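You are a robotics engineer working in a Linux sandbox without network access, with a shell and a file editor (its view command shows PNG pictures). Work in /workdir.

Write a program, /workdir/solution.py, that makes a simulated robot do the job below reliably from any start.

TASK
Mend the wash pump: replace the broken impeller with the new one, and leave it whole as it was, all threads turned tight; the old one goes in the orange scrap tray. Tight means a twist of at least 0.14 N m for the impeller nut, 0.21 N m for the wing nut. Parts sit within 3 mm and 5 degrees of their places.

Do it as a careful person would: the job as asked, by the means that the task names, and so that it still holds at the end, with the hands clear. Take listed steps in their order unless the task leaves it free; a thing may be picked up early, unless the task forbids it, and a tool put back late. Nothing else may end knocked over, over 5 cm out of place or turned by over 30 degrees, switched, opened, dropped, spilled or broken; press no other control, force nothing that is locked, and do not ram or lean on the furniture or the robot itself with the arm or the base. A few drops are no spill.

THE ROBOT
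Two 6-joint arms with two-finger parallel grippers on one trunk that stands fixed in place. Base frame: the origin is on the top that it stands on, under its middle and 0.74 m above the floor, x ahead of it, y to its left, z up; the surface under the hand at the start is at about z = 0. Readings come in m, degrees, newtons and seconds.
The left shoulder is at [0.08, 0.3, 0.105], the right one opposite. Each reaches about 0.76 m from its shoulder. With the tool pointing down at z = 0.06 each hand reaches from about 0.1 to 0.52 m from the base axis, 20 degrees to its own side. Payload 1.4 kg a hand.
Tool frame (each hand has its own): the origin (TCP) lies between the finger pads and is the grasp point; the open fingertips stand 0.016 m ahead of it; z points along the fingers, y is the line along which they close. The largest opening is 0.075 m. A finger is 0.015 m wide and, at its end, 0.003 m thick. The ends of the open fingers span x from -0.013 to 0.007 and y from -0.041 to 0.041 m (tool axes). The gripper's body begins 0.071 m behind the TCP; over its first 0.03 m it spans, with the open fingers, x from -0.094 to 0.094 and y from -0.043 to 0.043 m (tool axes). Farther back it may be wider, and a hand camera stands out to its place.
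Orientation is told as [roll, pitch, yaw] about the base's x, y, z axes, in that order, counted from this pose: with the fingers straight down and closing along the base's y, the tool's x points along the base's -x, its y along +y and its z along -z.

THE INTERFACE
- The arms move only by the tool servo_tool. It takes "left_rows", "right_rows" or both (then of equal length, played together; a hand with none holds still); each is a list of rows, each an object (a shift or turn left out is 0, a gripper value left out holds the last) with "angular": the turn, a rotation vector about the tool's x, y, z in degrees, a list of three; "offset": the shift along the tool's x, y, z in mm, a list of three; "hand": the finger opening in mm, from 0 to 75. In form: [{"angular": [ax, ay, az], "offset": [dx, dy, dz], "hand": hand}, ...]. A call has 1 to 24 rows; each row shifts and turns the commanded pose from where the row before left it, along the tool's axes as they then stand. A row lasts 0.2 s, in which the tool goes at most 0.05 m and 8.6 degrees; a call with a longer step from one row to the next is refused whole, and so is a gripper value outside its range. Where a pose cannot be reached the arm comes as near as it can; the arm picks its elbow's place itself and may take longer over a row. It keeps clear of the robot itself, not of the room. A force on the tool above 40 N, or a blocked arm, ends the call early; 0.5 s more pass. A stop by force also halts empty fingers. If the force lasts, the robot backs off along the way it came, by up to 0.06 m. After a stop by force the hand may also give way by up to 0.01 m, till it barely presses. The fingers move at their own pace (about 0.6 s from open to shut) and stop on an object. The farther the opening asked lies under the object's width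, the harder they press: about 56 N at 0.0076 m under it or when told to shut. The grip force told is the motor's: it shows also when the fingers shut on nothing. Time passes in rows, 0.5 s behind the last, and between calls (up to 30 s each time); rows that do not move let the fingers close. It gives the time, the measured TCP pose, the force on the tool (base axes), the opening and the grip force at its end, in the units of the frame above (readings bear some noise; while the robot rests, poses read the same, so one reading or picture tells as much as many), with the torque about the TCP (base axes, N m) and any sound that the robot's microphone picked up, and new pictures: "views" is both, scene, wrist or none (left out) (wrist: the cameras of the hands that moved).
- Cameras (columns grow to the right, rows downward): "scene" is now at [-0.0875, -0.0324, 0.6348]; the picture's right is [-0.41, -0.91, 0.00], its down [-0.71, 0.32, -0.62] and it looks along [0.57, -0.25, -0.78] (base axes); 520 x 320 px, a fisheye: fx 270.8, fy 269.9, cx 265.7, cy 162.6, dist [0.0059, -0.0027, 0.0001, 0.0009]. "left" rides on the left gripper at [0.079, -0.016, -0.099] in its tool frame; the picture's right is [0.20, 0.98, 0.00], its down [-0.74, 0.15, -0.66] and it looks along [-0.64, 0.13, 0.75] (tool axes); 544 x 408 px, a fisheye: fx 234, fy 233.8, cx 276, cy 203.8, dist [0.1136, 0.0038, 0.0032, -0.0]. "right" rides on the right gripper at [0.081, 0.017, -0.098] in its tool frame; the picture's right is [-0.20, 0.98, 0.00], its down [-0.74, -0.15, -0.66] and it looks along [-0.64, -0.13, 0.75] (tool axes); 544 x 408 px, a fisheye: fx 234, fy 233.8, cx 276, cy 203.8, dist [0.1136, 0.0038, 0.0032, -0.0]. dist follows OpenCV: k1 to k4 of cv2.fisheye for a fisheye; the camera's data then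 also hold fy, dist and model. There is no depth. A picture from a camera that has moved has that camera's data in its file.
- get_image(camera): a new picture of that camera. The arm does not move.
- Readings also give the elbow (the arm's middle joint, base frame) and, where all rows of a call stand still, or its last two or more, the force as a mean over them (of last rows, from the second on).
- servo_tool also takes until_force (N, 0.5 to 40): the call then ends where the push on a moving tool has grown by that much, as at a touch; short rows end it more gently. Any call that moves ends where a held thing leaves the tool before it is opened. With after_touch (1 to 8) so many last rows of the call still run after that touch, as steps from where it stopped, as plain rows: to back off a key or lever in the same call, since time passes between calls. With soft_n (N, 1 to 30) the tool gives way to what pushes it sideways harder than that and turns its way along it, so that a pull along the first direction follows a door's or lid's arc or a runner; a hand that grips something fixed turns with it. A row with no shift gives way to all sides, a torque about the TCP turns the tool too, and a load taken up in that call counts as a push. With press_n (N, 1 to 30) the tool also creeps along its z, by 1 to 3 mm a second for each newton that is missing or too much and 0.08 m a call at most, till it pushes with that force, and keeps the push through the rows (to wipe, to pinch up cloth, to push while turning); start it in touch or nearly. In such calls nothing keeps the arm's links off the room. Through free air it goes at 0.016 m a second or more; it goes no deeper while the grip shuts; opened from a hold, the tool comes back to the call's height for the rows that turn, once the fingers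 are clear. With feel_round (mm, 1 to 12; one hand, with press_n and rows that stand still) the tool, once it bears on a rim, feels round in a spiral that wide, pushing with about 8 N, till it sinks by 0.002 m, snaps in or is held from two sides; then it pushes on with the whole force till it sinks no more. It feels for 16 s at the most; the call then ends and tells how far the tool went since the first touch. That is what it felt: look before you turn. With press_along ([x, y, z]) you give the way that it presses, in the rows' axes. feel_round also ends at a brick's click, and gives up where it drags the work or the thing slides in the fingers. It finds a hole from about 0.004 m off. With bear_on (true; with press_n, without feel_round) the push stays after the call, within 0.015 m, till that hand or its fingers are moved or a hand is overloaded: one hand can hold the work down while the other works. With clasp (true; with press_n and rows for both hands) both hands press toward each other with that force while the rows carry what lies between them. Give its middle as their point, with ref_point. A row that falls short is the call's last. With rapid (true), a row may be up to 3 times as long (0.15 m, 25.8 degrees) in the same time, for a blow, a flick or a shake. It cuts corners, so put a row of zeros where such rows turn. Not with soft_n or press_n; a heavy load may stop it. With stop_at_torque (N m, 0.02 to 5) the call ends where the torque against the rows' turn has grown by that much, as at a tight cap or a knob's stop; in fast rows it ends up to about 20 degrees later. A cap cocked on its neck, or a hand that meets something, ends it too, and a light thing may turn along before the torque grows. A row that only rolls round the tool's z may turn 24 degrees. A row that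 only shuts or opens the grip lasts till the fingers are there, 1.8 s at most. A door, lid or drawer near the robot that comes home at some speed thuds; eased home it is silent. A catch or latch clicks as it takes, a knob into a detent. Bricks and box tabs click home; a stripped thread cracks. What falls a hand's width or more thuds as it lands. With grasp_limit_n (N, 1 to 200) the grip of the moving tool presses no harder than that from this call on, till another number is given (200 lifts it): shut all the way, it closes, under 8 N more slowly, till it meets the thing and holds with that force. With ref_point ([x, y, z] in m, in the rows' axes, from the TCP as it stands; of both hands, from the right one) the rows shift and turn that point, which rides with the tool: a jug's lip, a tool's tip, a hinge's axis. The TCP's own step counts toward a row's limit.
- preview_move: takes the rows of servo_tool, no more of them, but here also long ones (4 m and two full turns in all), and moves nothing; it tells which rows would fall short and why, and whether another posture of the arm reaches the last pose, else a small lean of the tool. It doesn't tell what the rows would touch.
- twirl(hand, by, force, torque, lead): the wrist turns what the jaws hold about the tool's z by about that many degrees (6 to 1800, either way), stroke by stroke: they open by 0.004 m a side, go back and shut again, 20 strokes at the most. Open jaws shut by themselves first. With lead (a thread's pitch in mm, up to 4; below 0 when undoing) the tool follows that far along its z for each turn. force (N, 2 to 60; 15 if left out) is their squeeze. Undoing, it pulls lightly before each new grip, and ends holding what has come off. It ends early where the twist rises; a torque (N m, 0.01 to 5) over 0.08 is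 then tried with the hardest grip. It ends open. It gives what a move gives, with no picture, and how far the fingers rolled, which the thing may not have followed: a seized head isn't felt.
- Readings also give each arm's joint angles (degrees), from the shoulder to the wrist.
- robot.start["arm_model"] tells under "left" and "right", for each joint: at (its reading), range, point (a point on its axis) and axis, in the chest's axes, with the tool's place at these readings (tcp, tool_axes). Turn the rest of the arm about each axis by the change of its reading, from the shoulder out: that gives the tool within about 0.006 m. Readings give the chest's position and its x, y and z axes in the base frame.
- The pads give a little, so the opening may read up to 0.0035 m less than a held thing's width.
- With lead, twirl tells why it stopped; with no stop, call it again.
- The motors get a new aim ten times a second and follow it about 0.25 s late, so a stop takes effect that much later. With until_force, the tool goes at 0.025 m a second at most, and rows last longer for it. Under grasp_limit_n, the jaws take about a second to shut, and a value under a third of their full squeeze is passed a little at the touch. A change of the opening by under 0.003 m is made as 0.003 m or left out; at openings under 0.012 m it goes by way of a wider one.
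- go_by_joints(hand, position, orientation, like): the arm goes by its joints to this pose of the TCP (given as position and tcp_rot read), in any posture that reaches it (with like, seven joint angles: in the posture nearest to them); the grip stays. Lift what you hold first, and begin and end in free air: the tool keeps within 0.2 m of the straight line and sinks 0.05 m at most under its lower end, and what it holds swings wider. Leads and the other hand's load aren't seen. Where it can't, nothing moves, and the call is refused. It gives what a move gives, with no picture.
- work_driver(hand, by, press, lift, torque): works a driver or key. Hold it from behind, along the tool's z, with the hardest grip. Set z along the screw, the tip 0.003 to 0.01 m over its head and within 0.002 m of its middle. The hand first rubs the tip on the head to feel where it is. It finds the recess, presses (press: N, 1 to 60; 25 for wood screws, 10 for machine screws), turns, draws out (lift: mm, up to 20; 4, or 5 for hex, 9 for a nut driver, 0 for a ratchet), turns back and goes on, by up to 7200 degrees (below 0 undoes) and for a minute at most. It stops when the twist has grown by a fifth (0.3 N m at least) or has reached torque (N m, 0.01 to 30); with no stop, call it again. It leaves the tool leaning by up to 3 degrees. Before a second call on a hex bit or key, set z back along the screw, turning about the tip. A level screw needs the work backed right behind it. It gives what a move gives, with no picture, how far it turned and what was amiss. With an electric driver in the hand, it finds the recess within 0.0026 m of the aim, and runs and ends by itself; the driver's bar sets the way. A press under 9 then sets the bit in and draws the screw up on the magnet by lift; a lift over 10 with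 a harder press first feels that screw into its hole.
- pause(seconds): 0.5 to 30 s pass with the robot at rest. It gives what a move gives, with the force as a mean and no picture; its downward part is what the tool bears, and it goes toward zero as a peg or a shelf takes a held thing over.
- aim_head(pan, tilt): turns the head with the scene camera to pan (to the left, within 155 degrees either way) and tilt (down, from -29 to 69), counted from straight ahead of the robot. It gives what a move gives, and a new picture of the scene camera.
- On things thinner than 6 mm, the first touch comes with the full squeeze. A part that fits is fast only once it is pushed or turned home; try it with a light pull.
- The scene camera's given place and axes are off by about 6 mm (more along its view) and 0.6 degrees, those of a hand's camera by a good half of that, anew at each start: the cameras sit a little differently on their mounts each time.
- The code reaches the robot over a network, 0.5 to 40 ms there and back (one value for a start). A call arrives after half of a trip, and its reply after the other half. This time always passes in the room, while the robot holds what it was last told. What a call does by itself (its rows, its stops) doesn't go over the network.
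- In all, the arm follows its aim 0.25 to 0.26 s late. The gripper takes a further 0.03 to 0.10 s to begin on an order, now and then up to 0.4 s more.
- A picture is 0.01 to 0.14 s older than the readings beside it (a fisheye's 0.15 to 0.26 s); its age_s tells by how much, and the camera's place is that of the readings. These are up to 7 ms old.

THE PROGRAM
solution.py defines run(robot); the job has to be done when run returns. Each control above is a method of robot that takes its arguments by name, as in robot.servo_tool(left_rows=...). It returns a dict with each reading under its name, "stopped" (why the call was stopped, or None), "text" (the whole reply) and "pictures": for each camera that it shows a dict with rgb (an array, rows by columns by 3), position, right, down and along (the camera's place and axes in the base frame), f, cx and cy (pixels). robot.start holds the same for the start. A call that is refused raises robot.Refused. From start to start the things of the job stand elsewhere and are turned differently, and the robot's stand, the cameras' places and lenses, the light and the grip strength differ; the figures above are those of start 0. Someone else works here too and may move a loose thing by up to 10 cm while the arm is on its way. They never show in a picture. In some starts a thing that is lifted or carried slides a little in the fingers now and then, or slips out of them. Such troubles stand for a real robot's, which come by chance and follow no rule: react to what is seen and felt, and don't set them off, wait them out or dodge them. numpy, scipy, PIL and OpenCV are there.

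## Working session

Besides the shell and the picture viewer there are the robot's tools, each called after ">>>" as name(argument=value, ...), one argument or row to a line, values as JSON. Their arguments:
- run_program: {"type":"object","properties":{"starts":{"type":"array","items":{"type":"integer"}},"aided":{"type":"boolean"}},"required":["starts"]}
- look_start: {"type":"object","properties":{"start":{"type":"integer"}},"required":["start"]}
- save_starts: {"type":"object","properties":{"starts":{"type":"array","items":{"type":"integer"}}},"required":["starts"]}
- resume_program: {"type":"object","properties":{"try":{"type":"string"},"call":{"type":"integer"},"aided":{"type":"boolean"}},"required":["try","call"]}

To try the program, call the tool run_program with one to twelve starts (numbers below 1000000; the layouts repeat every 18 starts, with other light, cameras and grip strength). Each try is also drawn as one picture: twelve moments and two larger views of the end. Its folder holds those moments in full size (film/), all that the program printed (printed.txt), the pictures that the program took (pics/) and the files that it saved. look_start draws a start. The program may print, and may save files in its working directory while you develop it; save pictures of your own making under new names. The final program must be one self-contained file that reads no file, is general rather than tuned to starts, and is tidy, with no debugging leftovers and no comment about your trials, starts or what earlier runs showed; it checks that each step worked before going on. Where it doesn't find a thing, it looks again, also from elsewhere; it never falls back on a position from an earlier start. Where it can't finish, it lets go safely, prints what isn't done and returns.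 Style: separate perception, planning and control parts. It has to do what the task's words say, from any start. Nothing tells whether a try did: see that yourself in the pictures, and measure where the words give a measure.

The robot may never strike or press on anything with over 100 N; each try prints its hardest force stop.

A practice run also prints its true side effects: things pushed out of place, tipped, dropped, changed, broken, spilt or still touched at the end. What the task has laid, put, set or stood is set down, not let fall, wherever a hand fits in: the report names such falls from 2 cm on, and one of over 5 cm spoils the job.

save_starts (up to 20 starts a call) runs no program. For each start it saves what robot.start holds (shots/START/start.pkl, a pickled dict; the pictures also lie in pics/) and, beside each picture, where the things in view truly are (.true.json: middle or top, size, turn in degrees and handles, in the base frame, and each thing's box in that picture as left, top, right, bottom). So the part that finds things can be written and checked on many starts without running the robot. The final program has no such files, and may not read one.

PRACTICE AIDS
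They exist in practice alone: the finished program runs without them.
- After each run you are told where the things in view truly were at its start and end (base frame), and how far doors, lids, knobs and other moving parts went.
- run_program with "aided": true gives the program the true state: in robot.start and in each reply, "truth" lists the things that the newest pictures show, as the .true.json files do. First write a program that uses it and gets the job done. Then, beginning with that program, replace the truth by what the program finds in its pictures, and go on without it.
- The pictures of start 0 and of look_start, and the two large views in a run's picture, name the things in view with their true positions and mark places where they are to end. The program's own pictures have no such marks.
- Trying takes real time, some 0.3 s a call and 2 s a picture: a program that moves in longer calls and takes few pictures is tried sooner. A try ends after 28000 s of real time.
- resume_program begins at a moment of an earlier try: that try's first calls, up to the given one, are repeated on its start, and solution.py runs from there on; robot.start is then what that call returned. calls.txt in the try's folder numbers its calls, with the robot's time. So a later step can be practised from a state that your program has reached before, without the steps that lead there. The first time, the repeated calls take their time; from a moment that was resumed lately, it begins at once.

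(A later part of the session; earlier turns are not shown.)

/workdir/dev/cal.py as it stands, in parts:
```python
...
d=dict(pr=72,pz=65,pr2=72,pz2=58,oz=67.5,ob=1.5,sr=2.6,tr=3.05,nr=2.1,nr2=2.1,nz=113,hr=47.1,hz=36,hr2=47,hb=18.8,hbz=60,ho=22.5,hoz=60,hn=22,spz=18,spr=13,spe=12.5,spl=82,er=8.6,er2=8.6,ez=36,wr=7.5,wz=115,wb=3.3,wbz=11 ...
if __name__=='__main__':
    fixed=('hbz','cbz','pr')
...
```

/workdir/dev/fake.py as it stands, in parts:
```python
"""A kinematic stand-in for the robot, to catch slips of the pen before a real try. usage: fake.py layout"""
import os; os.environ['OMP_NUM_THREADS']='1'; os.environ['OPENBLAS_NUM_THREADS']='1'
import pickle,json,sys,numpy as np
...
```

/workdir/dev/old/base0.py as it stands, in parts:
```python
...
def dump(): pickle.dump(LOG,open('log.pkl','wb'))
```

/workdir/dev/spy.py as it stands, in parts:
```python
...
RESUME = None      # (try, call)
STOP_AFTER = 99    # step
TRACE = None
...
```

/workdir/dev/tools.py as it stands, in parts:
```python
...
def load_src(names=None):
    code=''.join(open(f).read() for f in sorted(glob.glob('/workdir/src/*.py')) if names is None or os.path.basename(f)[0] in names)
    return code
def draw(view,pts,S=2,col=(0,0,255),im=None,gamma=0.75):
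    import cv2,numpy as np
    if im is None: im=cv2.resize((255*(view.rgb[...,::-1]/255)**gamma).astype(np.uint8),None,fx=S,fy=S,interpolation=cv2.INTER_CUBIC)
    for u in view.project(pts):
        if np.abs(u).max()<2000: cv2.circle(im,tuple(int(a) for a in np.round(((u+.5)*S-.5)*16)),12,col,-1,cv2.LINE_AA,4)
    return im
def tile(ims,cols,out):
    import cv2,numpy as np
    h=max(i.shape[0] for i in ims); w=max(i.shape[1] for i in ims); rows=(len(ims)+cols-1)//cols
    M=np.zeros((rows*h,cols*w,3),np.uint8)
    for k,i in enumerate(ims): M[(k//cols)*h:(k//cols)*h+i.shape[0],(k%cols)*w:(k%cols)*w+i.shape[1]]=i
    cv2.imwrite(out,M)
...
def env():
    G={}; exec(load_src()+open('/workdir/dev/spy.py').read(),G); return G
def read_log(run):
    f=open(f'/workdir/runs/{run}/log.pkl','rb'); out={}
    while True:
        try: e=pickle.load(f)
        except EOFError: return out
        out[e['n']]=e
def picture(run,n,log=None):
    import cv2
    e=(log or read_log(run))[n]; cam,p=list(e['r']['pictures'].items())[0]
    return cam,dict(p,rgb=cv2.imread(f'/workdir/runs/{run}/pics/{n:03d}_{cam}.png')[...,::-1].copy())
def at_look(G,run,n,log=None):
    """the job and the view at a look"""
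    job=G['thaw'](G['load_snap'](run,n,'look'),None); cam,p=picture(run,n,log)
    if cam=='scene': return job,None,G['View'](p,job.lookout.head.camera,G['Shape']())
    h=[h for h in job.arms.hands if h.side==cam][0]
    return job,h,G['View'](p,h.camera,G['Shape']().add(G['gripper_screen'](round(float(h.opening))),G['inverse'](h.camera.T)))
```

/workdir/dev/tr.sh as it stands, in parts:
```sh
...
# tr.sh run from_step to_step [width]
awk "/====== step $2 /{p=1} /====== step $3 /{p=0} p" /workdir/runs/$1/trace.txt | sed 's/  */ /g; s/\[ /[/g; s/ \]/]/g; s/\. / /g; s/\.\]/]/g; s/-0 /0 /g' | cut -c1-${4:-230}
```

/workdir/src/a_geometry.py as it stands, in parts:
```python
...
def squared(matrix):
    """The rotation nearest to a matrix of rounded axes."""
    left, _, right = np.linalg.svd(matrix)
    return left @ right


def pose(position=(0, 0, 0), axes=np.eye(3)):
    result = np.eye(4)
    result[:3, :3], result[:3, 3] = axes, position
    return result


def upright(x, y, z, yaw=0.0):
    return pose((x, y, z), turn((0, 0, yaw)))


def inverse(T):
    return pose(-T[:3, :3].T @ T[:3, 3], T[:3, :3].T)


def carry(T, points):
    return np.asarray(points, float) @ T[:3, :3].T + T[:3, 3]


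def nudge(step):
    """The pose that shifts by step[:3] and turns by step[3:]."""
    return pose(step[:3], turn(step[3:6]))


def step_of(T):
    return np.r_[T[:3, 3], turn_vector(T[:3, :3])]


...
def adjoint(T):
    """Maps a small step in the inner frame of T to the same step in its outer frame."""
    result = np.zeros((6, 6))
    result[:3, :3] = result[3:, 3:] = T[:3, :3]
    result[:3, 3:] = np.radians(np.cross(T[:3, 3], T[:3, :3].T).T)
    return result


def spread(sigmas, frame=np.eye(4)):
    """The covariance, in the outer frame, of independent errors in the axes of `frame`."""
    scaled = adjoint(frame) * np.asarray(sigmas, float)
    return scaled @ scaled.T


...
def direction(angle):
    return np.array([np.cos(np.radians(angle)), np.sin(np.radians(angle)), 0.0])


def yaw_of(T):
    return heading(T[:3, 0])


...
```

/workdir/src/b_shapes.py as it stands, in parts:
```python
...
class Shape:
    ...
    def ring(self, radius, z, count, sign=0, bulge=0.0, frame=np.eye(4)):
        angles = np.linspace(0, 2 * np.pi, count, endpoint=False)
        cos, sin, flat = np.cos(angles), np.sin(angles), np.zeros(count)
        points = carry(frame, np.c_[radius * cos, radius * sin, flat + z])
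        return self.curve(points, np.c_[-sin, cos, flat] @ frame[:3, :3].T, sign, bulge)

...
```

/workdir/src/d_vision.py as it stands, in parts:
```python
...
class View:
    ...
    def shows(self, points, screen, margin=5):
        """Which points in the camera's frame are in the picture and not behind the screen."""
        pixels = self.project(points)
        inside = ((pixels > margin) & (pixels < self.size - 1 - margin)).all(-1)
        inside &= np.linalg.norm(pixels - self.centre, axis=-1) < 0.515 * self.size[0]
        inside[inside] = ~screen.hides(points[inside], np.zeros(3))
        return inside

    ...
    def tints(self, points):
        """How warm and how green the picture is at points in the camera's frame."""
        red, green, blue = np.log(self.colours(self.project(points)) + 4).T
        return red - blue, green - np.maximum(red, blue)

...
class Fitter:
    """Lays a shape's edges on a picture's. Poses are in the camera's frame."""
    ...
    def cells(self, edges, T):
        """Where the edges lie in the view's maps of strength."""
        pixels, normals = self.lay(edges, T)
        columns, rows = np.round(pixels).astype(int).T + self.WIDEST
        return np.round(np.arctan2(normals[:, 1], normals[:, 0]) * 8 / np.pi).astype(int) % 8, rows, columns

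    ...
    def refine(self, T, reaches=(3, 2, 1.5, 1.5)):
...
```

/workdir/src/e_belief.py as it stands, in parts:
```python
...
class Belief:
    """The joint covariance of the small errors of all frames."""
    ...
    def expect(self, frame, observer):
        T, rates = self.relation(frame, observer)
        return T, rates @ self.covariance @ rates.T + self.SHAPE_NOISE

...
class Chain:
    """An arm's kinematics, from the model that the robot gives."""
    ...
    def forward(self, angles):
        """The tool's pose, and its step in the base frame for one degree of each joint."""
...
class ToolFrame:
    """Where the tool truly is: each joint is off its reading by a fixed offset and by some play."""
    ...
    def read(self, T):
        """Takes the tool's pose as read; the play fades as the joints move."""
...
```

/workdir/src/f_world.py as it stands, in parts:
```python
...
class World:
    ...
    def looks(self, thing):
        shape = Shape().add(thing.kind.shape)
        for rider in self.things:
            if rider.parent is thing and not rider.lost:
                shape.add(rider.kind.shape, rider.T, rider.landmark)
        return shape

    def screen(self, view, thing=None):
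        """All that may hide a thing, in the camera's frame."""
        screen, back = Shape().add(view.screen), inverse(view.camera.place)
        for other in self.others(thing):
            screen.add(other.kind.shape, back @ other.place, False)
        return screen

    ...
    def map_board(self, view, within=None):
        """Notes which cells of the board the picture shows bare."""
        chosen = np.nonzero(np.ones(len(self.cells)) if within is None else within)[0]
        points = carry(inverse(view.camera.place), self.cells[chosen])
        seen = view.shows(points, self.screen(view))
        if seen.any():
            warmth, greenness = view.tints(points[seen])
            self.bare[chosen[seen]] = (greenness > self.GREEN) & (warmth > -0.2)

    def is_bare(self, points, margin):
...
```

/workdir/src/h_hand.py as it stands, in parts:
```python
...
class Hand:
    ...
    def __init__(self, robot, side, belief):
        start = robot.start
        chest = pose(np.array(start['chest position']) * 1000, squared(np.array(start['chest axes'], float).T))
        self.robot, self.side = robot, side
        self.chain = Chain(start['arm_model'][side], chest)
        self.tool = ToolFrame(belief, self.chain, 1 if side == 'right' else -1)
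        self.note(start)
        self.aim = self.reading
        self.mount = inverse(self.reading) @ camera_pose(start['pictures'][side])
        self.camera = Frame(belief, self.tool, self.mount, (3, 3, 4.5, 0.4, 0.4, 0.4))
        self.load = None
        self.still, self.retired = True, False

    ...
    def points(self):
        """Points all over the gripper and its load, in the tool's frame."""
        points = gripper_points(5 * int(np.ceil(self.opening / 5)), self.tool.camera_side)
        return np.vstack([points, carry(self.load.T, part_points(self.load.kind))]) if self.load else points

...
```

```bash
cd /workdir && head -24 runs/011_start5/calls.txt; tail -3 runs/011_start5/calls.txt; wc -l runs/011_start5/calls.txt; cat runs/011_start5/pics/008_left.json
```

```text
1 3.6 s servo_tool
2 7.2 s servo_tool
3 8.4 s aim_head
4 20.0 s servo_tool
5 21.1 s servo_tool
6 21.1 s get_image
7 22.5 s servo_tool
8 22.5 s get_image
9 24.1 s servo_tool
10 24.1 s get_image
11 27.2 s servo_tool
12 27.2 s get_image
13 31.3 s servo_tool
14 31.3 s get_image
15 35.1 s servo_tool
16 35.1 s get_image
17 38.9 s servo_tool
18 38.9 s get_image
19 42.0 s servo_tool
20 42.0 s get_image
21 46.6 s servo_tool
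22 49.5 s servo_tool
23 50.6 s servo_tool
24 50.6 s get_image
252 499.4 s servo_tool
253 501.1 s servo_tool
254 503.7 s servo_tool
254 runs/011_start5/calls.txt
{"position": [0.2128, 0.2829, 0.2734], "right": [-0.1953, 0.9806, -0.0154], "down": [0.6964, 0.1497, 0.7018], "along": [0.6906, 0.1263, -0.7122], "f": 234.0, "cx": 276.0, "cy": 203.8, "fy": 233.8, "dist": [0.1136, 0.0038, 0.0032, -0.0], "model": "fisheye", "age_s": 0.23}
```

```bash
cd /workdir && python3 - <<'E'
s=open('dev/tools.py').read()
s=s.replace("""    e=(log or read_log(run))[n]; cam,p=list(e['r']['pictures'].items())[0]
    return cam,dict(p,rgb=cv2.imread(f'/workdir/runs/{run}/pics/{n:03d}_{cam}.png')[...,::-1].copy())
""","""    log=log or read_log(run); cam,p=list(log[n]['r']['pictures'].items())[0]
    ns=[k for k in sorted(log) if log[k]['name'] in ('get_image','aim_head')]
    files=sorted(glob.glob(f'/workdir/runs/{run}/pics/*.png'),key=lambda f:int(os.path.basename(f).split('_')[0]))
    f=files[len(files)-len(ns)+ns.index(n)]; assert cam in f,(f,cam)
    return cam,dict(p,rgb=cv2.imread(f)[...,::-1].copy())
""")
open('dev/tools.py','w').write(s)
E
cat > /tmp/a.py <<'E'
import sys; sys.path.insert(0,'/workdir/dev'); from tools import *
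G=env(); globals().update(G); ims=[]
for run,n in (('011_start5',233),('011_start0',244)):
    L=read_log(run); n=min(k for k in L if k>=n and L[k]['name']=='get_image')
    job,h,v=at_look(G,run,n); w=job.world
    near=np.hypot(*(w.cells-w.ring.position)[:,:2].T)<100
    pts=carry(inverse(v.camera.place),w.cells[near]); seen=v.shows(pts,w.screen(v)); wa,gr=v.tints(pts[seen]); ok=(gr>w.GREEN)&(wa>-0.2)
    im=draw(v,pts[seen][ok],col=(0,255,255),S=1.5); ims.append(draw(v,pts[seen][~ok],im=im,S=1.5)); print(np.percentile(wa,[1,10,50,90]),np.percentile(gr,[1,10,50,90]))
tile(ims,2,'v/a.png')
E
python3 /tmp/a.py
```

```text
[-0.42  0.08  0.1   0.13] [-0.12  0.17  0.19  0.21]
[-0.34 -0.    0.03  0.06] [-0.17  0.2   0.23  0.25]
```

View /workdir/v/a.png

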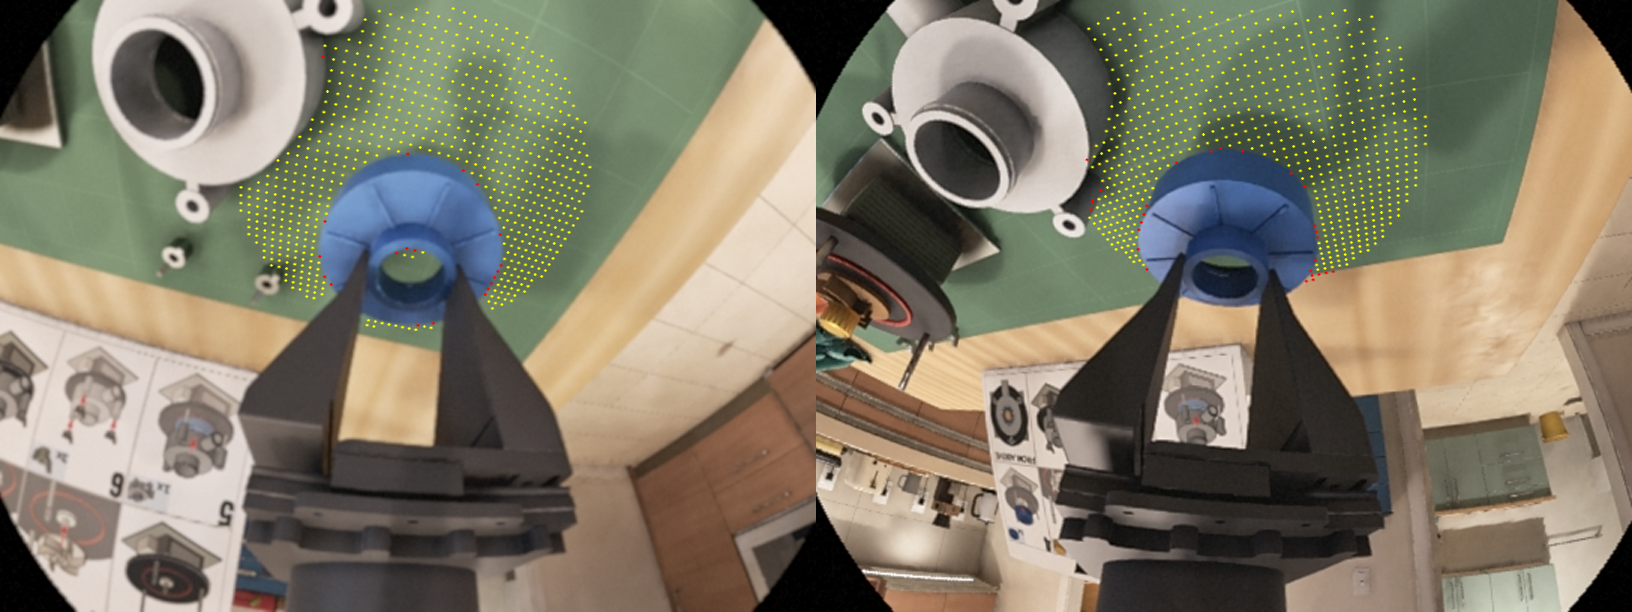

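```bash
cd /workdir && python3 - <<'E'
s=open('src/f_world.py').read()
s=s.replace("""        points = carry(inverse(view.camera.place), self.cells[chosen])
        seen = view.shows(points, self.screen(view))
        if seen.any():
            warmth, greenness = view.tints(points[seen])
            self.bare[chosen[seen]] = (greenness > self.GREEN) & (warmth > -0.2)
""","""        back, screen = inverse(view.camera.place), self.screen(view)
        for angle in (0, 90, 180, 270):
            chosen = chosen[view.shows(carry(back, self.cells[chosen] + 6 * direction(angle)), screen)]
        if len(chosen):
            warmth, greenness = view.tints(carry(back, self.cells[chosen]))
            self.bare[chosen] = (greenness > self.GREEN) & (warmth > -0.2)
""")
open('src/f_world.py','w').write(s)
E
cat > dev/calrep.py <<'E'
"""replays the perception of a try's first steps with the present sources: calrep.py run [last step]"""
import os; os.environ['OMP_NUM_THREADS']='1'
import sys; sys.path.insert(0,'/workdir/dev'); from tools import *
def replay(G,run,upto,quiet=False):
    L=read_log(run)
    class R:
        class Refused(Exception): pass
        n=0; start=L[0]['r']
        def servo_tool(s,**kw):
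            side=[k for k in kw if k.endswith('_rows')][0]
            e=L.get(s.n+1)
            if e is None: raise SystemExit
            if e['name']=='servo_tool' and side in e['kw']: s.n+=1; s.last=dict(e['r'],text=''); return s.last
            return dict(s.last,stopped=None)
        def pic(s,name):
            while L[s.n+1]['name']!=name:
                s.n+=1
                if s.n+1 not in L: raise SystemExit
            s.n+=1; cam,p=picture(run,s.n,L); G['SPY'].n=s.n-1
            return dict(L[s.n]['r'],pictures={cam:p},text='')
        def get_image(s,camera): return s.pic('get_image')
        def aim_head(s,**k): return s.pic('aim_head')
    d='/tmp/rep_'+run; os.makedirs(d,exist_ok=True); os.chdir(d)
    G['STOP_AFTER']=upto; G['Spy'].snap=lambda *a:None
    G['run'](R()); return open(d+'/trace.txt').read()
if __name__=='__main__':
    t=replay(env(),sys.argv[1],int(sys.argv[2]))
E
for r in 5 1 0 6; do python3 dev/calrep.py 011_start$r 1 >/dev/null; grep -a "see@" /tmp/rep_011_start$r/trace.txt | sed 's/  */ /g; s/\[ /[/g; s/ \]/]/g; s/col.*sd/sd/'; echo; done
```

```text
 see@12 motor ok 0.64 n330 d[-0.4 6.2 -1.2 2.4 0.4 -0.4] / 0.64 n330 d[-0.4 6.2 -1.2 2.4 0.4 -0.4] sd[19.5 20.4 9.1 2.9 2.8 2.8] 0.3s
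 see@14 motor ok 0.64 n306 d[-0.2 -1.9 0.4 0.4 -0.1 -0.3] / 0.69 n307 d[-0. -1.5 0.4 0.7 -0.2 1.2] sd[1.9 2.3 1.1 0.4 0.4 0.4] 0.3s
 see@16 motor ok 0.63 n305 d[-0. 0.7 0.4 -0.3 0.3 0.1] / 0.64 n307 d[-0.1 0.5 0.4 -0.4 0.4 -0.1] sd[1.7 1.8 0.9 0.3 0.3 0.4] 0.2s
 see@18 motor ok 0.63 n332 d[-1.3 1.8 -0.6 -0.2 -0.4 -0.4] / 0.75 n330 d[-1. 1.4 -0.7 -0.4 -0.6 -4.3] sd[1.9 1.7 0.9 0.3 0.3 0.4] 0.2s
 see@20 motor ok 0.66 n331 d[-0.4 -2.8 -0.1 -0.3 0.2 -0.3] / 0.67 n331 d[-0.6 -2.7 -0.2 -0.1 0.3 -0.4] sd[1.7 1.6 0.9 0.3 0.3 0.4] 0.2s
 see@30 motor ok 0.75 n311 d[-4.9 10.8 5.5 2.4 1.3 2.4] / 0.75 n311 d[-4.9 10.8 5.5 2.4 1.3 2.4] sd[18.2 20.3 10.8 3.1 2.7 2.8] 0.3s
 see@32 motor ok 0.75 n330 d[3.8 1. -0.8 0.2 -0.8 -0.] / 0.75 n330 d[3.9 1.1 -0.8 0.3 -0.8 -0.] sd[2.1 2. 1.2 0.4 0.4 0.4] 0.2s
 see@34 motor ok 0.75 n286 d[-4. 0.2 0.8 -0.1 0.4 0.4] / 0.76 n285 d[-4. 0.1 0.8 -0.2 0.3 0.5] sd[1.7 1.8 1.1 0.3 0.3 0.3] 0.1s
 see@36 motor ok 0.69 n304 d[0.1 -3.9 2.2 -0.7 -0.4 0.3] / 0.70 n305 d[0.2 -4. 2.2 -0.8 -0.5 0.3] sd[1.7 2. 1.1 0.3 0.3 0.3] 0.2s
 see@38 motor ok 0.73 n315 d[1.4 -1.1 0.1 -0.1 0. -0.2] / 0.73 n315 d[1.1 -1.1 0. -0.1 0.2 -0.1] sd[1.5 1.7 1. 0.3 0.2 0.3] 0.2s

 see@12 motor ok 0.70 n328 d[1.9 27.3 -1. 3.2 2.2 2.] / 0.70 n328 d[1.8 27.3 -1.1 3.2 2.2 2.] sd[19.2 20.7 10. 3. 2.7 2.8] 0.3s
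 see@14 motor ok 0.66 n301 d[-0.1 1.3 1.5 0.6 -0.4 -0.3] / 0.68 n301 d[0. 1.6 1.5 0.8 -0.5 -0.3] sd[1.9 2.2 1.2 0.4 0.4 0.4] 0.2s
 see@16 motor ok 0.74 n296 d[0.1 -0.7 -0.3 -0.2 0.2 0.2] / 0.74 n296 d[0. -0.7 -0.3 -0.2 0.2 0.2] sd[1.7 1.8 1. 0.3 0.3 0.3] 0.2s
 see@18 motor ok 0.76 n333 d[1.6 -0.4 -0.8 -0.3 -0.4 0.2] / 0.77 n333 d[1.7 -0.6 -0.8 -0.4 -0.5 0.2] sd[1.9 1.8 1. 0.3 0.3 0.3] 0.2s
 see@20 motor ok 0.69 n327 d[-1. -0.5 -0.3 -0.1 0.2 -0.2] / 0.69 n327 d[-1. -0.7 -0.3 -0.2 0.1 -0.3] sd[1.6 1.6 0.9 0.3 0.3 0.3] 0.2s
 see@30 motor ok 0.71 n322 d[-5.7 -5.4 0.3 -1.3 1.4 0.5] / 0.71 n323 d[-5.8 -5.5 0.3 -1.4 1.4 0.5] sd[18.5 19.8 9.9 3. 2.8 2.8] 0.3s
 see@32 motor ok 0.72 n330 d[0.3 -2.1 -1.5 0.1 -0.5 -0.1] / 0.73 n330 d[0.5 -2. -1.5 0.2 -0.6 -0.2] sd[2.1 2. 1.2 0.4 0.4 0.4] 0.2s
 see@34 motor ok 0.69 n294 d[-1.9 2.1 1.1 0.2 0.2 0.3] / 0.71 n296 d[-2.1 1.7 1. -0.1 0.4 0.4] sd[1.7 1.8 1. 0.3 0.3 0.3] 0.2s
 see@36 motor ok 0.64 n308 d[-0.7 -0.6 1.1 -0.5 -0.2 0.3] / 0.68 n306 d[-0.5 -1.1 1.2 -0.8 -0.3 0.8] sd[1.7 2. 1. 0.3 0.3 0.3] 0.2s
 see@38 motor ok 0.69 n318 d[1.8 -0.7 -0.4 -0.1 -0. -0.2] / 0.70 n316 d[1.3 -0.9 -0.5 -0.2 0.2 -0.2] sd[1.5 1.7 0.9 0.3 0.2 0.3] 0.2s

 see@12 motor ok 0.75 n314 d[1.8 11.5 0.8 1.4 1.2 -0.5] / 0.75 n314 d[1.8 11.5 0.8 1.4 1.2 -0.5] sd[19.1 20.9 11.8 3.1 2.7 2.8] 0.3s
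 see@14 motor ok 0.65 n296 d[0.8 2.5 1.6 0.7 -0.5 -0.2] / 0.67 n296 d[1.1 2.8 1.6 0.9 -0.6 -0.5] sd[1.9 2.2 1.3 0.4 0.4 0.4] 0.2s
 see@16 motor ok 0.77 n292 d[-0.1 -0.9 -0.6 -0.2 0.2 0.2] / 0.77 n292 d[-0. -1. -0.6 -0.3 0.2 0.2] sd[1.7 1.9 1.2 0.3 0.3 0.3] 0.2s
 see@18 motor ok 0.74 n328 d[1.8 -1.9 -0.6 -0.4 -0.3 0.] / 0.74 n328 d[1.9 -2.1 -0.7 -0.5 -0.4 0.] sd[1.8 1.8 1.2 0.3 0.3 0.3] 0.2s
 see@20 motor ok 0.72 n314 d[-1.4 -1. 0.1 -0.1 0.1 -0.2] / 0.73 n314 d[-1.3 -1.1 0.1 -0.2 0. -0.3] sd[1.6 1.6 1.1 0.3 0.3 0.3] 0.2s
 see@30 motor ok 0.78 n319 d[-10.3 15.7 3.8 3.4 0.5 -3.] / 0.78 n318 d[-10.3 15.7 3.8 3.4 0.5 -3.] sd[19.3 18.8 8.6 2.8 2.9 2.8] 0.3s
 see@32 motor ok 0.76 n314 d[1.9 -1.9 -0.7 -0. -0.6 -0.1] / 0.76 n314 d[2. -1.8 -0.8 0.1 -0.7 -0.1] sd[2.1 1.9 1. 0.4 0.4 0.4] 0.2s
 see@34 motor ok 0.74 n314 d[-2.6 2.5 0.1 0.2 0.3 0.3] / 0.74 n316 d[-2.6 2.4 0.1 0.1 0.3 0.4] sd[1.7 1.7 0.8 0.3 0.3 0.3] 0.2s
 see@36 motor ok 0.71 n314 d[-1.6 -0.8 1.4 -0.6 0. 0.2] / 0.73 n314 d[-1.5 -1.1 1.4 -0.8 0. 0.2] sd[1.7 1.9 0.8 0.3 0.3 0.3] 0.2s
 see@38 motor ok 0.74 n305 d[0.8 0.3 -0.1 0.1 0. -0.2] / 0.75 n305 d[0.7 0.3 -0.1 0.1 0.1 -0.3] sd[1.5 1.6 0.8 0.3 0.3 0.3] 0.2s

 see@12 motor ok 0.77 n312 d[16.5 -10.6 5.8 -0.8 -3. -2.] / 0.77 n312 d[16.4 -10.6 5.8 -0.8 -3. -2.] sd[19. 20.7 9.8 3. 2.7 2.8] 0.3s
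 see@14 motor ok 0.73 n307 d[-1.3 1.9 0.7 0.7 -0.2 -0.4] / 0.74 n307 d[-1.2 2. 0.7 0.8 -0.3 -0.5] sd[1.9 2.3 1.1 0.4 0.4 0.4] 0.2s
 see@16 motor ok 0.77 n288 d[0.9 -1.2 -0.4 -0.3 -0. 0.2] / 0.78 n288 d[0.9 -1.3 -0.4 -0.4 -0. 0.2] sd[1.7 1.8 1. 0.3 0.3 0.3] 0.2s
 see@18 motor ok 0.76 n323 d[2.6 -0.6 -0.9 -0.3 -0.5 0.1] / 0.77 n322 d[2.8 -0.8 -0.9 -0.4 -0.6 0.1] sd[1.8 1.8 1. 0.3 0.3 0.3] 0.2s
 see@20 motor ok 0.75 n327 d[-1.1 -1.4 0.1 -0.2 0. -0.3] / 0.75 n327 d[-1. -1.5 0.2 -0.2 -0. -0.3] sd[1.5 1.6 0.9 0.3 0.3 0.3] 0.2s
 see@30 motor ok 0.76 n317 d[7.5 16.4 5.3 2.5 0. 0.4] / 0.76 n317 d[7.5 16.4 5.3 2.5 0. 0.4] sd[18.3 19.9 9.8 3. 2.7 2.8] 0.3s
 see@32 motor ok 0.76 n325 d[2.2 0.2 -1.2 0.1 -0.6 -0.1] / 0.77 n325 d[2.3 0.2 -1.2 0.2 -0.7 -0.1] sd[2.1 2. 1.1 0.4 0.4 0.4] 0.2s
 see@34 motor ok 0.77 n290 d[-2.5 0.5 0.6 -0.1 0.3 0.3] / 0.77 n291 d[-2.5 0.4 0.6 -0.1 0.3 0.4] sd[1.7 1.8 1. 0.3 0.3 0.3] 0.2s
 see@36 motor ok 0.72 n307 d[-0.3 -1.8 1.4 -0.7 -0.1 0.3] / 0.75 n307 d[-0.4 -2.1 1.4 -0.9 -0. 0.4] sd[1.6 2. 0.9 0.3 0.3 0.3] 0.3s
 see@38 motor ok 0.73 n317 d[1.3 -1.1 -0. -0.1 0.1 -0.3] / 0.74 n317 d[1. -1.1 -0.1 -0.1 0.3 -0.3] sd[1.5 1.7 0.9 0.3 0.2 0.3] 0.3s
```

```bash
cd /workdir && cat > dev/collect.py <<'E'
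"""free fits of the pump at every look of some tries -> dev/fits_RUN.pkl"""
import os; os.environ['OMP_NUM_THREADS']='1'
import sys,re; sys.path.insert(0,'/workdir/dev'); from tools import *
G=env(); globals().update(G)
for run in sys.argv[1:]:
    L=read_log(run); out=[]; tr=open(f'/workdir/runs/{run}/trace.txt').read()
    ns=sorted({int(n) for n in re.findall(r'see@(\d+) motor ok',tr)})
    f=open(f'/workdir/runs/{run}/snaps.pkl','rb'); S={}
    while True:
        try: n,t,d=pickle.load(f)
        except EOFError: break
        if t.startswith('look'): S[n]=d
    G['load_snap']=lambda r,n,t:S[n]
    last={}
    for n in ns:
        job,h,v=at_look(G,run,n,L); w=job.world
        T,C=w.belief.expect(w.pump,v.camera); shape,screen=w.looks(w.pump),w.screen(v,w.pump)
        F=Fitter(v,shape,screen,T,C+spread((4,4,4,2,2,4))); best=F.best()
        for y in (-4,-2,2,4):
            g=F.refine(best.T@upright(0,0,0,y)); best=max(best,g,key=lambda x:x.support)
        best=F.refine(best.T,(1.5,1.5))
        prev=[L[k] for k in sorted(L) if k<n and L[k]['name']=='servo_tool' and h.side+'_rows' in L[k]['kw']]
        e=prev[-1]; m=[t for t in L[n]['r'].get('truth',[]) if t['name']=='wash pump motor']
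        out.append(dict(n=n,side=h.side,q=h.tool.angles.copy(),T=best.T,info=best.information,sup=best.support,rows=e['kw'][h.side+'_rows'],force=h.force,load=h.load and h.load.kind.name,squeeze=h.squeeze,
                        truth=m[0] if m else None,reading=h.reading,mount=h.camera.T.copy(),given=h.mount))
        last[h.side]=h.camera.T.copy()
    pickle.dump(dict(fits=out,start=L[0]['r']),open(f'/workdir/dev/fits_{run}.pkl','wb')); print(run,len(out),np.round([o['sup'] for o in out],2))
E
(python3 dev/collect.py 011_start5 011_start1 & python3 dev/collect.py 011_start0 011_start6; wait)
```

```text
011_start5 30 [0.7  0.72 0.71 0.76 0.67 0.75 0.75 0.76 0.72 0.74 0.68 0.65 0.63 0.62 0.63 0.71 0.65 0.69 0.7  0.7  0.74 0.68 0.71 0.69 0.69 0.7  0.74 0.74 0.81 0.78]
011_start1 31 [0.7  0.69 0.74 0.77 0.69 0.71 0.73 0.71 0.7  0.7  0.7  0.67 0.71 0.7  0.69 0.7  0.74 0.66 0.73 0.73 0.72 0.69 0.64 0.69 0.69 0.7  0.7  0.75 0.74 0.8  0.77]
011_start0 32 [0.75 0.68 0.77 0.75 0.72 0.78 0.76 0.74 0.74 0.75 0.75 0.69 0.67 0.67 0.69 0.69 0.84 0.8  0.69 0.7  0.7  0.72 0.75 0.7  0.76 0.76 0.76 0.75 0.8  0.79 0.74 0.67]
011_start6 31 [0.77 0.75 0.78 0.78 0.75 0.76 0.77 0.77 0.76 0.74 0.72 0.7  0.69 0.69 0.69 0.7  0.77 0.71 0.75 0.76 0.74 0.77 0.67 0.72 0.71 0.74 0.74 0.78 0.81 0.77 0.74]
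```

```bash
cd /workdir && cat > dev/sag.py <<'E'
import os; os.environ['OMP_NUM_THREADS']='1'
import sys; sys.path.insert(0,'/workdir/dev'); from tools import *
exec(load_src()); np.set_printoptions(precision=2,suppress=True,linewidth=200)
def load(runs):
    D=[]
    for r in runs:
        d=pickle.load(open(f'/workdir/dev/fits_{r}.pkl','rb')); st=d['start']
        chest=pose(np.array(st['chest position'])*1000,squared(np.array(st['chest axes'],float).T))
        ch={s:Chain(st['arm_model'][s],chest) for s in ('left','right')}
        for f in d['fits']:
            if f['truth'] is None or f['squeeze']>5 and f['load'] is None or abs(f['force'][2])>4: continue
            t=f['truth']; f['pump']=upright(t['centre'][0]*1000,t['centre'][1]*1000,8,t['yaw']+90); f['run']=r; f['chain']=ch[f['side']]
            # joint path of the last call, backwards from its end
            T=f['reading']; q=f['q']; path=[q]
            for row in f['rows'][::-1]:
                if 'offset' in row:
                    T=T@inverse(nudge(np.r_[row['offset'],row['angular']])); q=f['chain'].solve(T,q); path.append(q)
            f['path']=np.array(path[::-1]); D.append(f)
    return D
def levers(f):
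    T,R=f['chain'].forward(f['q']); 
    def lever(p): return (R[2]+np.radians(np.cross(R[3:].T,p)[:,2]))*57.3/100   # dz of the point per radian, in 100 mm
    return T,lever
def backlash(f,w):
    s=np.zeros(6)
    for a,b in zip(f['path'],f['path'][1:]): s=np.clip(s+(b-a)/w,-1,1)
    return s
def solve(D,basis,play,prior=3.0,show=True,noise=1.0):
    keys=sorted({(f['run'],f['side']) for f in D}); nb=basis(D[0]).shape[1]
    N=len(keys)*12+nb; x=np.zeros(N); M0={k:[f for f in D if (f['run'],f['side'])==k][4]['mount'] for k in keys}
    pk=sorted({(f['run'],tuple(f['pump'][:2,3].round(0)),round(yaw_of(f['pump']))) for f in D}); N+=6*len(pk); x=np.zeros(N)
    P=np.r_[np.tile(np.r_[[3]*6,.5,.5,.5,.3,.3,.3],len(keys)),[prior]*nb,np.tile([.4,.4,.2,.05,.05,.3],len(pk))]
    for f in D: f['B']=basis(f)
    for it in range(4):
        H=np.diag(1/P**2); g=-x/P**2; chi=(x/P)@(x/P); ld=0; res=[]
        for f in D:
            i=keys.index((f['run'],f['side']))*12; b=len(keys)*12; j=b+nb+6*pk.index((f['run'],tuple(f['pump'][:2,3].round(0)),round(yaw_of(f['pump']))))
            T,R=f['chain'].forward(f['q']+x[i:i+6]+f['B']@x[b:b+nb]); C=T@M0[keys[i//12]]@nudge(x[i+6:i+12]); Pm=f['pump']@nudge(x[j:j+6])
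            r=step_of(inverse(inverse(C)@Pm)@f['T']); A=adjoint(inverse(Pm)); Jq=-A@R
            J=np.zeros((6,N)); J[:,i:i+6]=Jq; J[:,i+6:i+12]=-A@adjoint(C); J[:,b:b+nb]=Jq@f['B']; J[:,j:j+6]=np.eye(6)
            S=np.linalg.inv(f['info']+1e-4*np.eye(6))+Belief.SHAPE_NOISE*noise**2+Jq@np.diag(np.array(play)**2)@Jq.T; W=np.linalg.inv(S)
            m=r@W@r; w=1/(1+m/40)
            H+=w*J.T@W@J; g+=w*J.T@W@r; chi+=40*np.log(1+m/40); ld+=np.linalg.slogdet(S)[1]
            tip=inverse(Pm)@T@np.array([0,0,10,1.]); res.append(np.r_[r[:3]+np.radians(np.cross(r[3:],tip[:3])),r[3:]]); f['res']=res[-1]; f['dq']=np.linalg.solve(Jq,r)
        x+=np.linalg.solve(H,g)
    nll=(chi+ld+np.linalg.slogdet(H)[1]+2*np.log(P).sum())/2; sd=np.sqrt(np.diag(np.linalg.inv(H)))
    if show: print(f'nll {nll:.1f} chi/n {chi/len(D)/6:.2f} rms at tip',np.sqrt((np.array(res)**2).mean(0)),'\n   coef',x[b:b+nb],'\n   sd  ',sd[b:b+nb])
    return nll,x,keys
if __name__=='__main__':
    D=load([f'011_start{n}' for n in (5,1,0,6)]); print(len(D)); PL=ToolFrame.PLAY
    print('none'); solve(D,lambda f:np.zeros((6,1)),PL)
    def grav(f):
        T,lever=levers(f); l0=lever(T[:3,2]*-100); lx=lever(T[:3,2]*-100+T[:3,0]*100)-l0; ly=lever(T[:3,2]*-100+T[:3,1]*100)-l0
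        return np.hstack([np.diag(l0)[:,1:5],np.diag(lx)[:,1:5],np.diag(ly*(1 if f['side']=='right' else -1))[:,1:5]])
    print('gravity'); solve(D,grav,PL)
    for w in (0.5,2,6):
        print('backlash',w); solve(D,lambda f:np.diag(backlash(f,w)),PL)
    print('scale'); solve(D,lambda f:np.diag((f['q']-[0,15,85,80,90,0])/57.3),PL)
    print('roll'); solve(D,lambda f:np.hstack([np.eye(6)*np.cos(np.radians(f['q'][5])),np.eye(6)*np.sin(np.radians(f['q'][5]))]),PL)
E
python3 dev/sag.py
```

```text
124
none
nll -9.3 chi/n 0.94 rms at tip [0.79 0.84 0.85 0.15 0.13 0.19] 
   coef [0.] 
   sd   [3.]
gravity
nll 19.1 chi/n 0.90 rms at tip [0.76 0.83 0.82 0.14 0.13 0.19] 
   coef [-0.07  0.02  0.03  0.33 -0.16  0.25  0.07  0.02  0.03 -0.01 -0.22 -0.32] 
   sd   [0.09 0.05 0.06 0.17 0.09 0.12 0.14 0.11 0.07 0.09 0.12 0.12]
backlash 0.5
nll 3.4 chi/n 0.90 rms at tip [0.77 0.81 0.86 0.14 0.12 0.16] 
   coef [-0.08 -0.01 -0.04 -0.05 -0.07 -0.04] 
   sd   [0.02 0.02 0.02 0.03 0.03 0.03]
backlash 2
nll 5.6 chi/n 0.91 rms at tip [0.77 0.81 0.87 0.15 0.12 0.16] 
   coef [-0.07 -0.01 -0.04 -0.03 -0.12 -0.06] 
   sd   [0.02 0.02 0.02 0.04 0.05 0.04]
backlash 6
nll -0.2 chi/n 0.89 rms at tip [0.76 0.81 0.86 0.15 0.11 0.16] 
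   coef [-0.06 -0.06 -0.1  -0.04 -0.24 -0.06] 
   sd   [0.02 0.03 0.03 0.05 0.08 0.04]
scale
nll -2.9 chi/n 0.91 rms at tip [0.77 0.78 0.85 0.14 0.11 0.17] 
   coef [-0.25  0.06 -0.17 -0.04 -2.49 -0.05] 
   sd   [0.16 0.12 0.11 0.39 0.78 0.03]
roll
nll 11.1 chi/n 0.87 rms at tip [0.74 0.83 0.85 0.15 0.12 0.16] 
   coef [ 0.18 -0.25  0.4  -0.04  0.44  0.03  0.11  0.04 -0.1   0.28  0.01 -0.02] 
   sd   [0.06 0.1  0.13 0.15 0.12 0.09 0.04 0.07 0.1  0.11 0.11 0.06]
```

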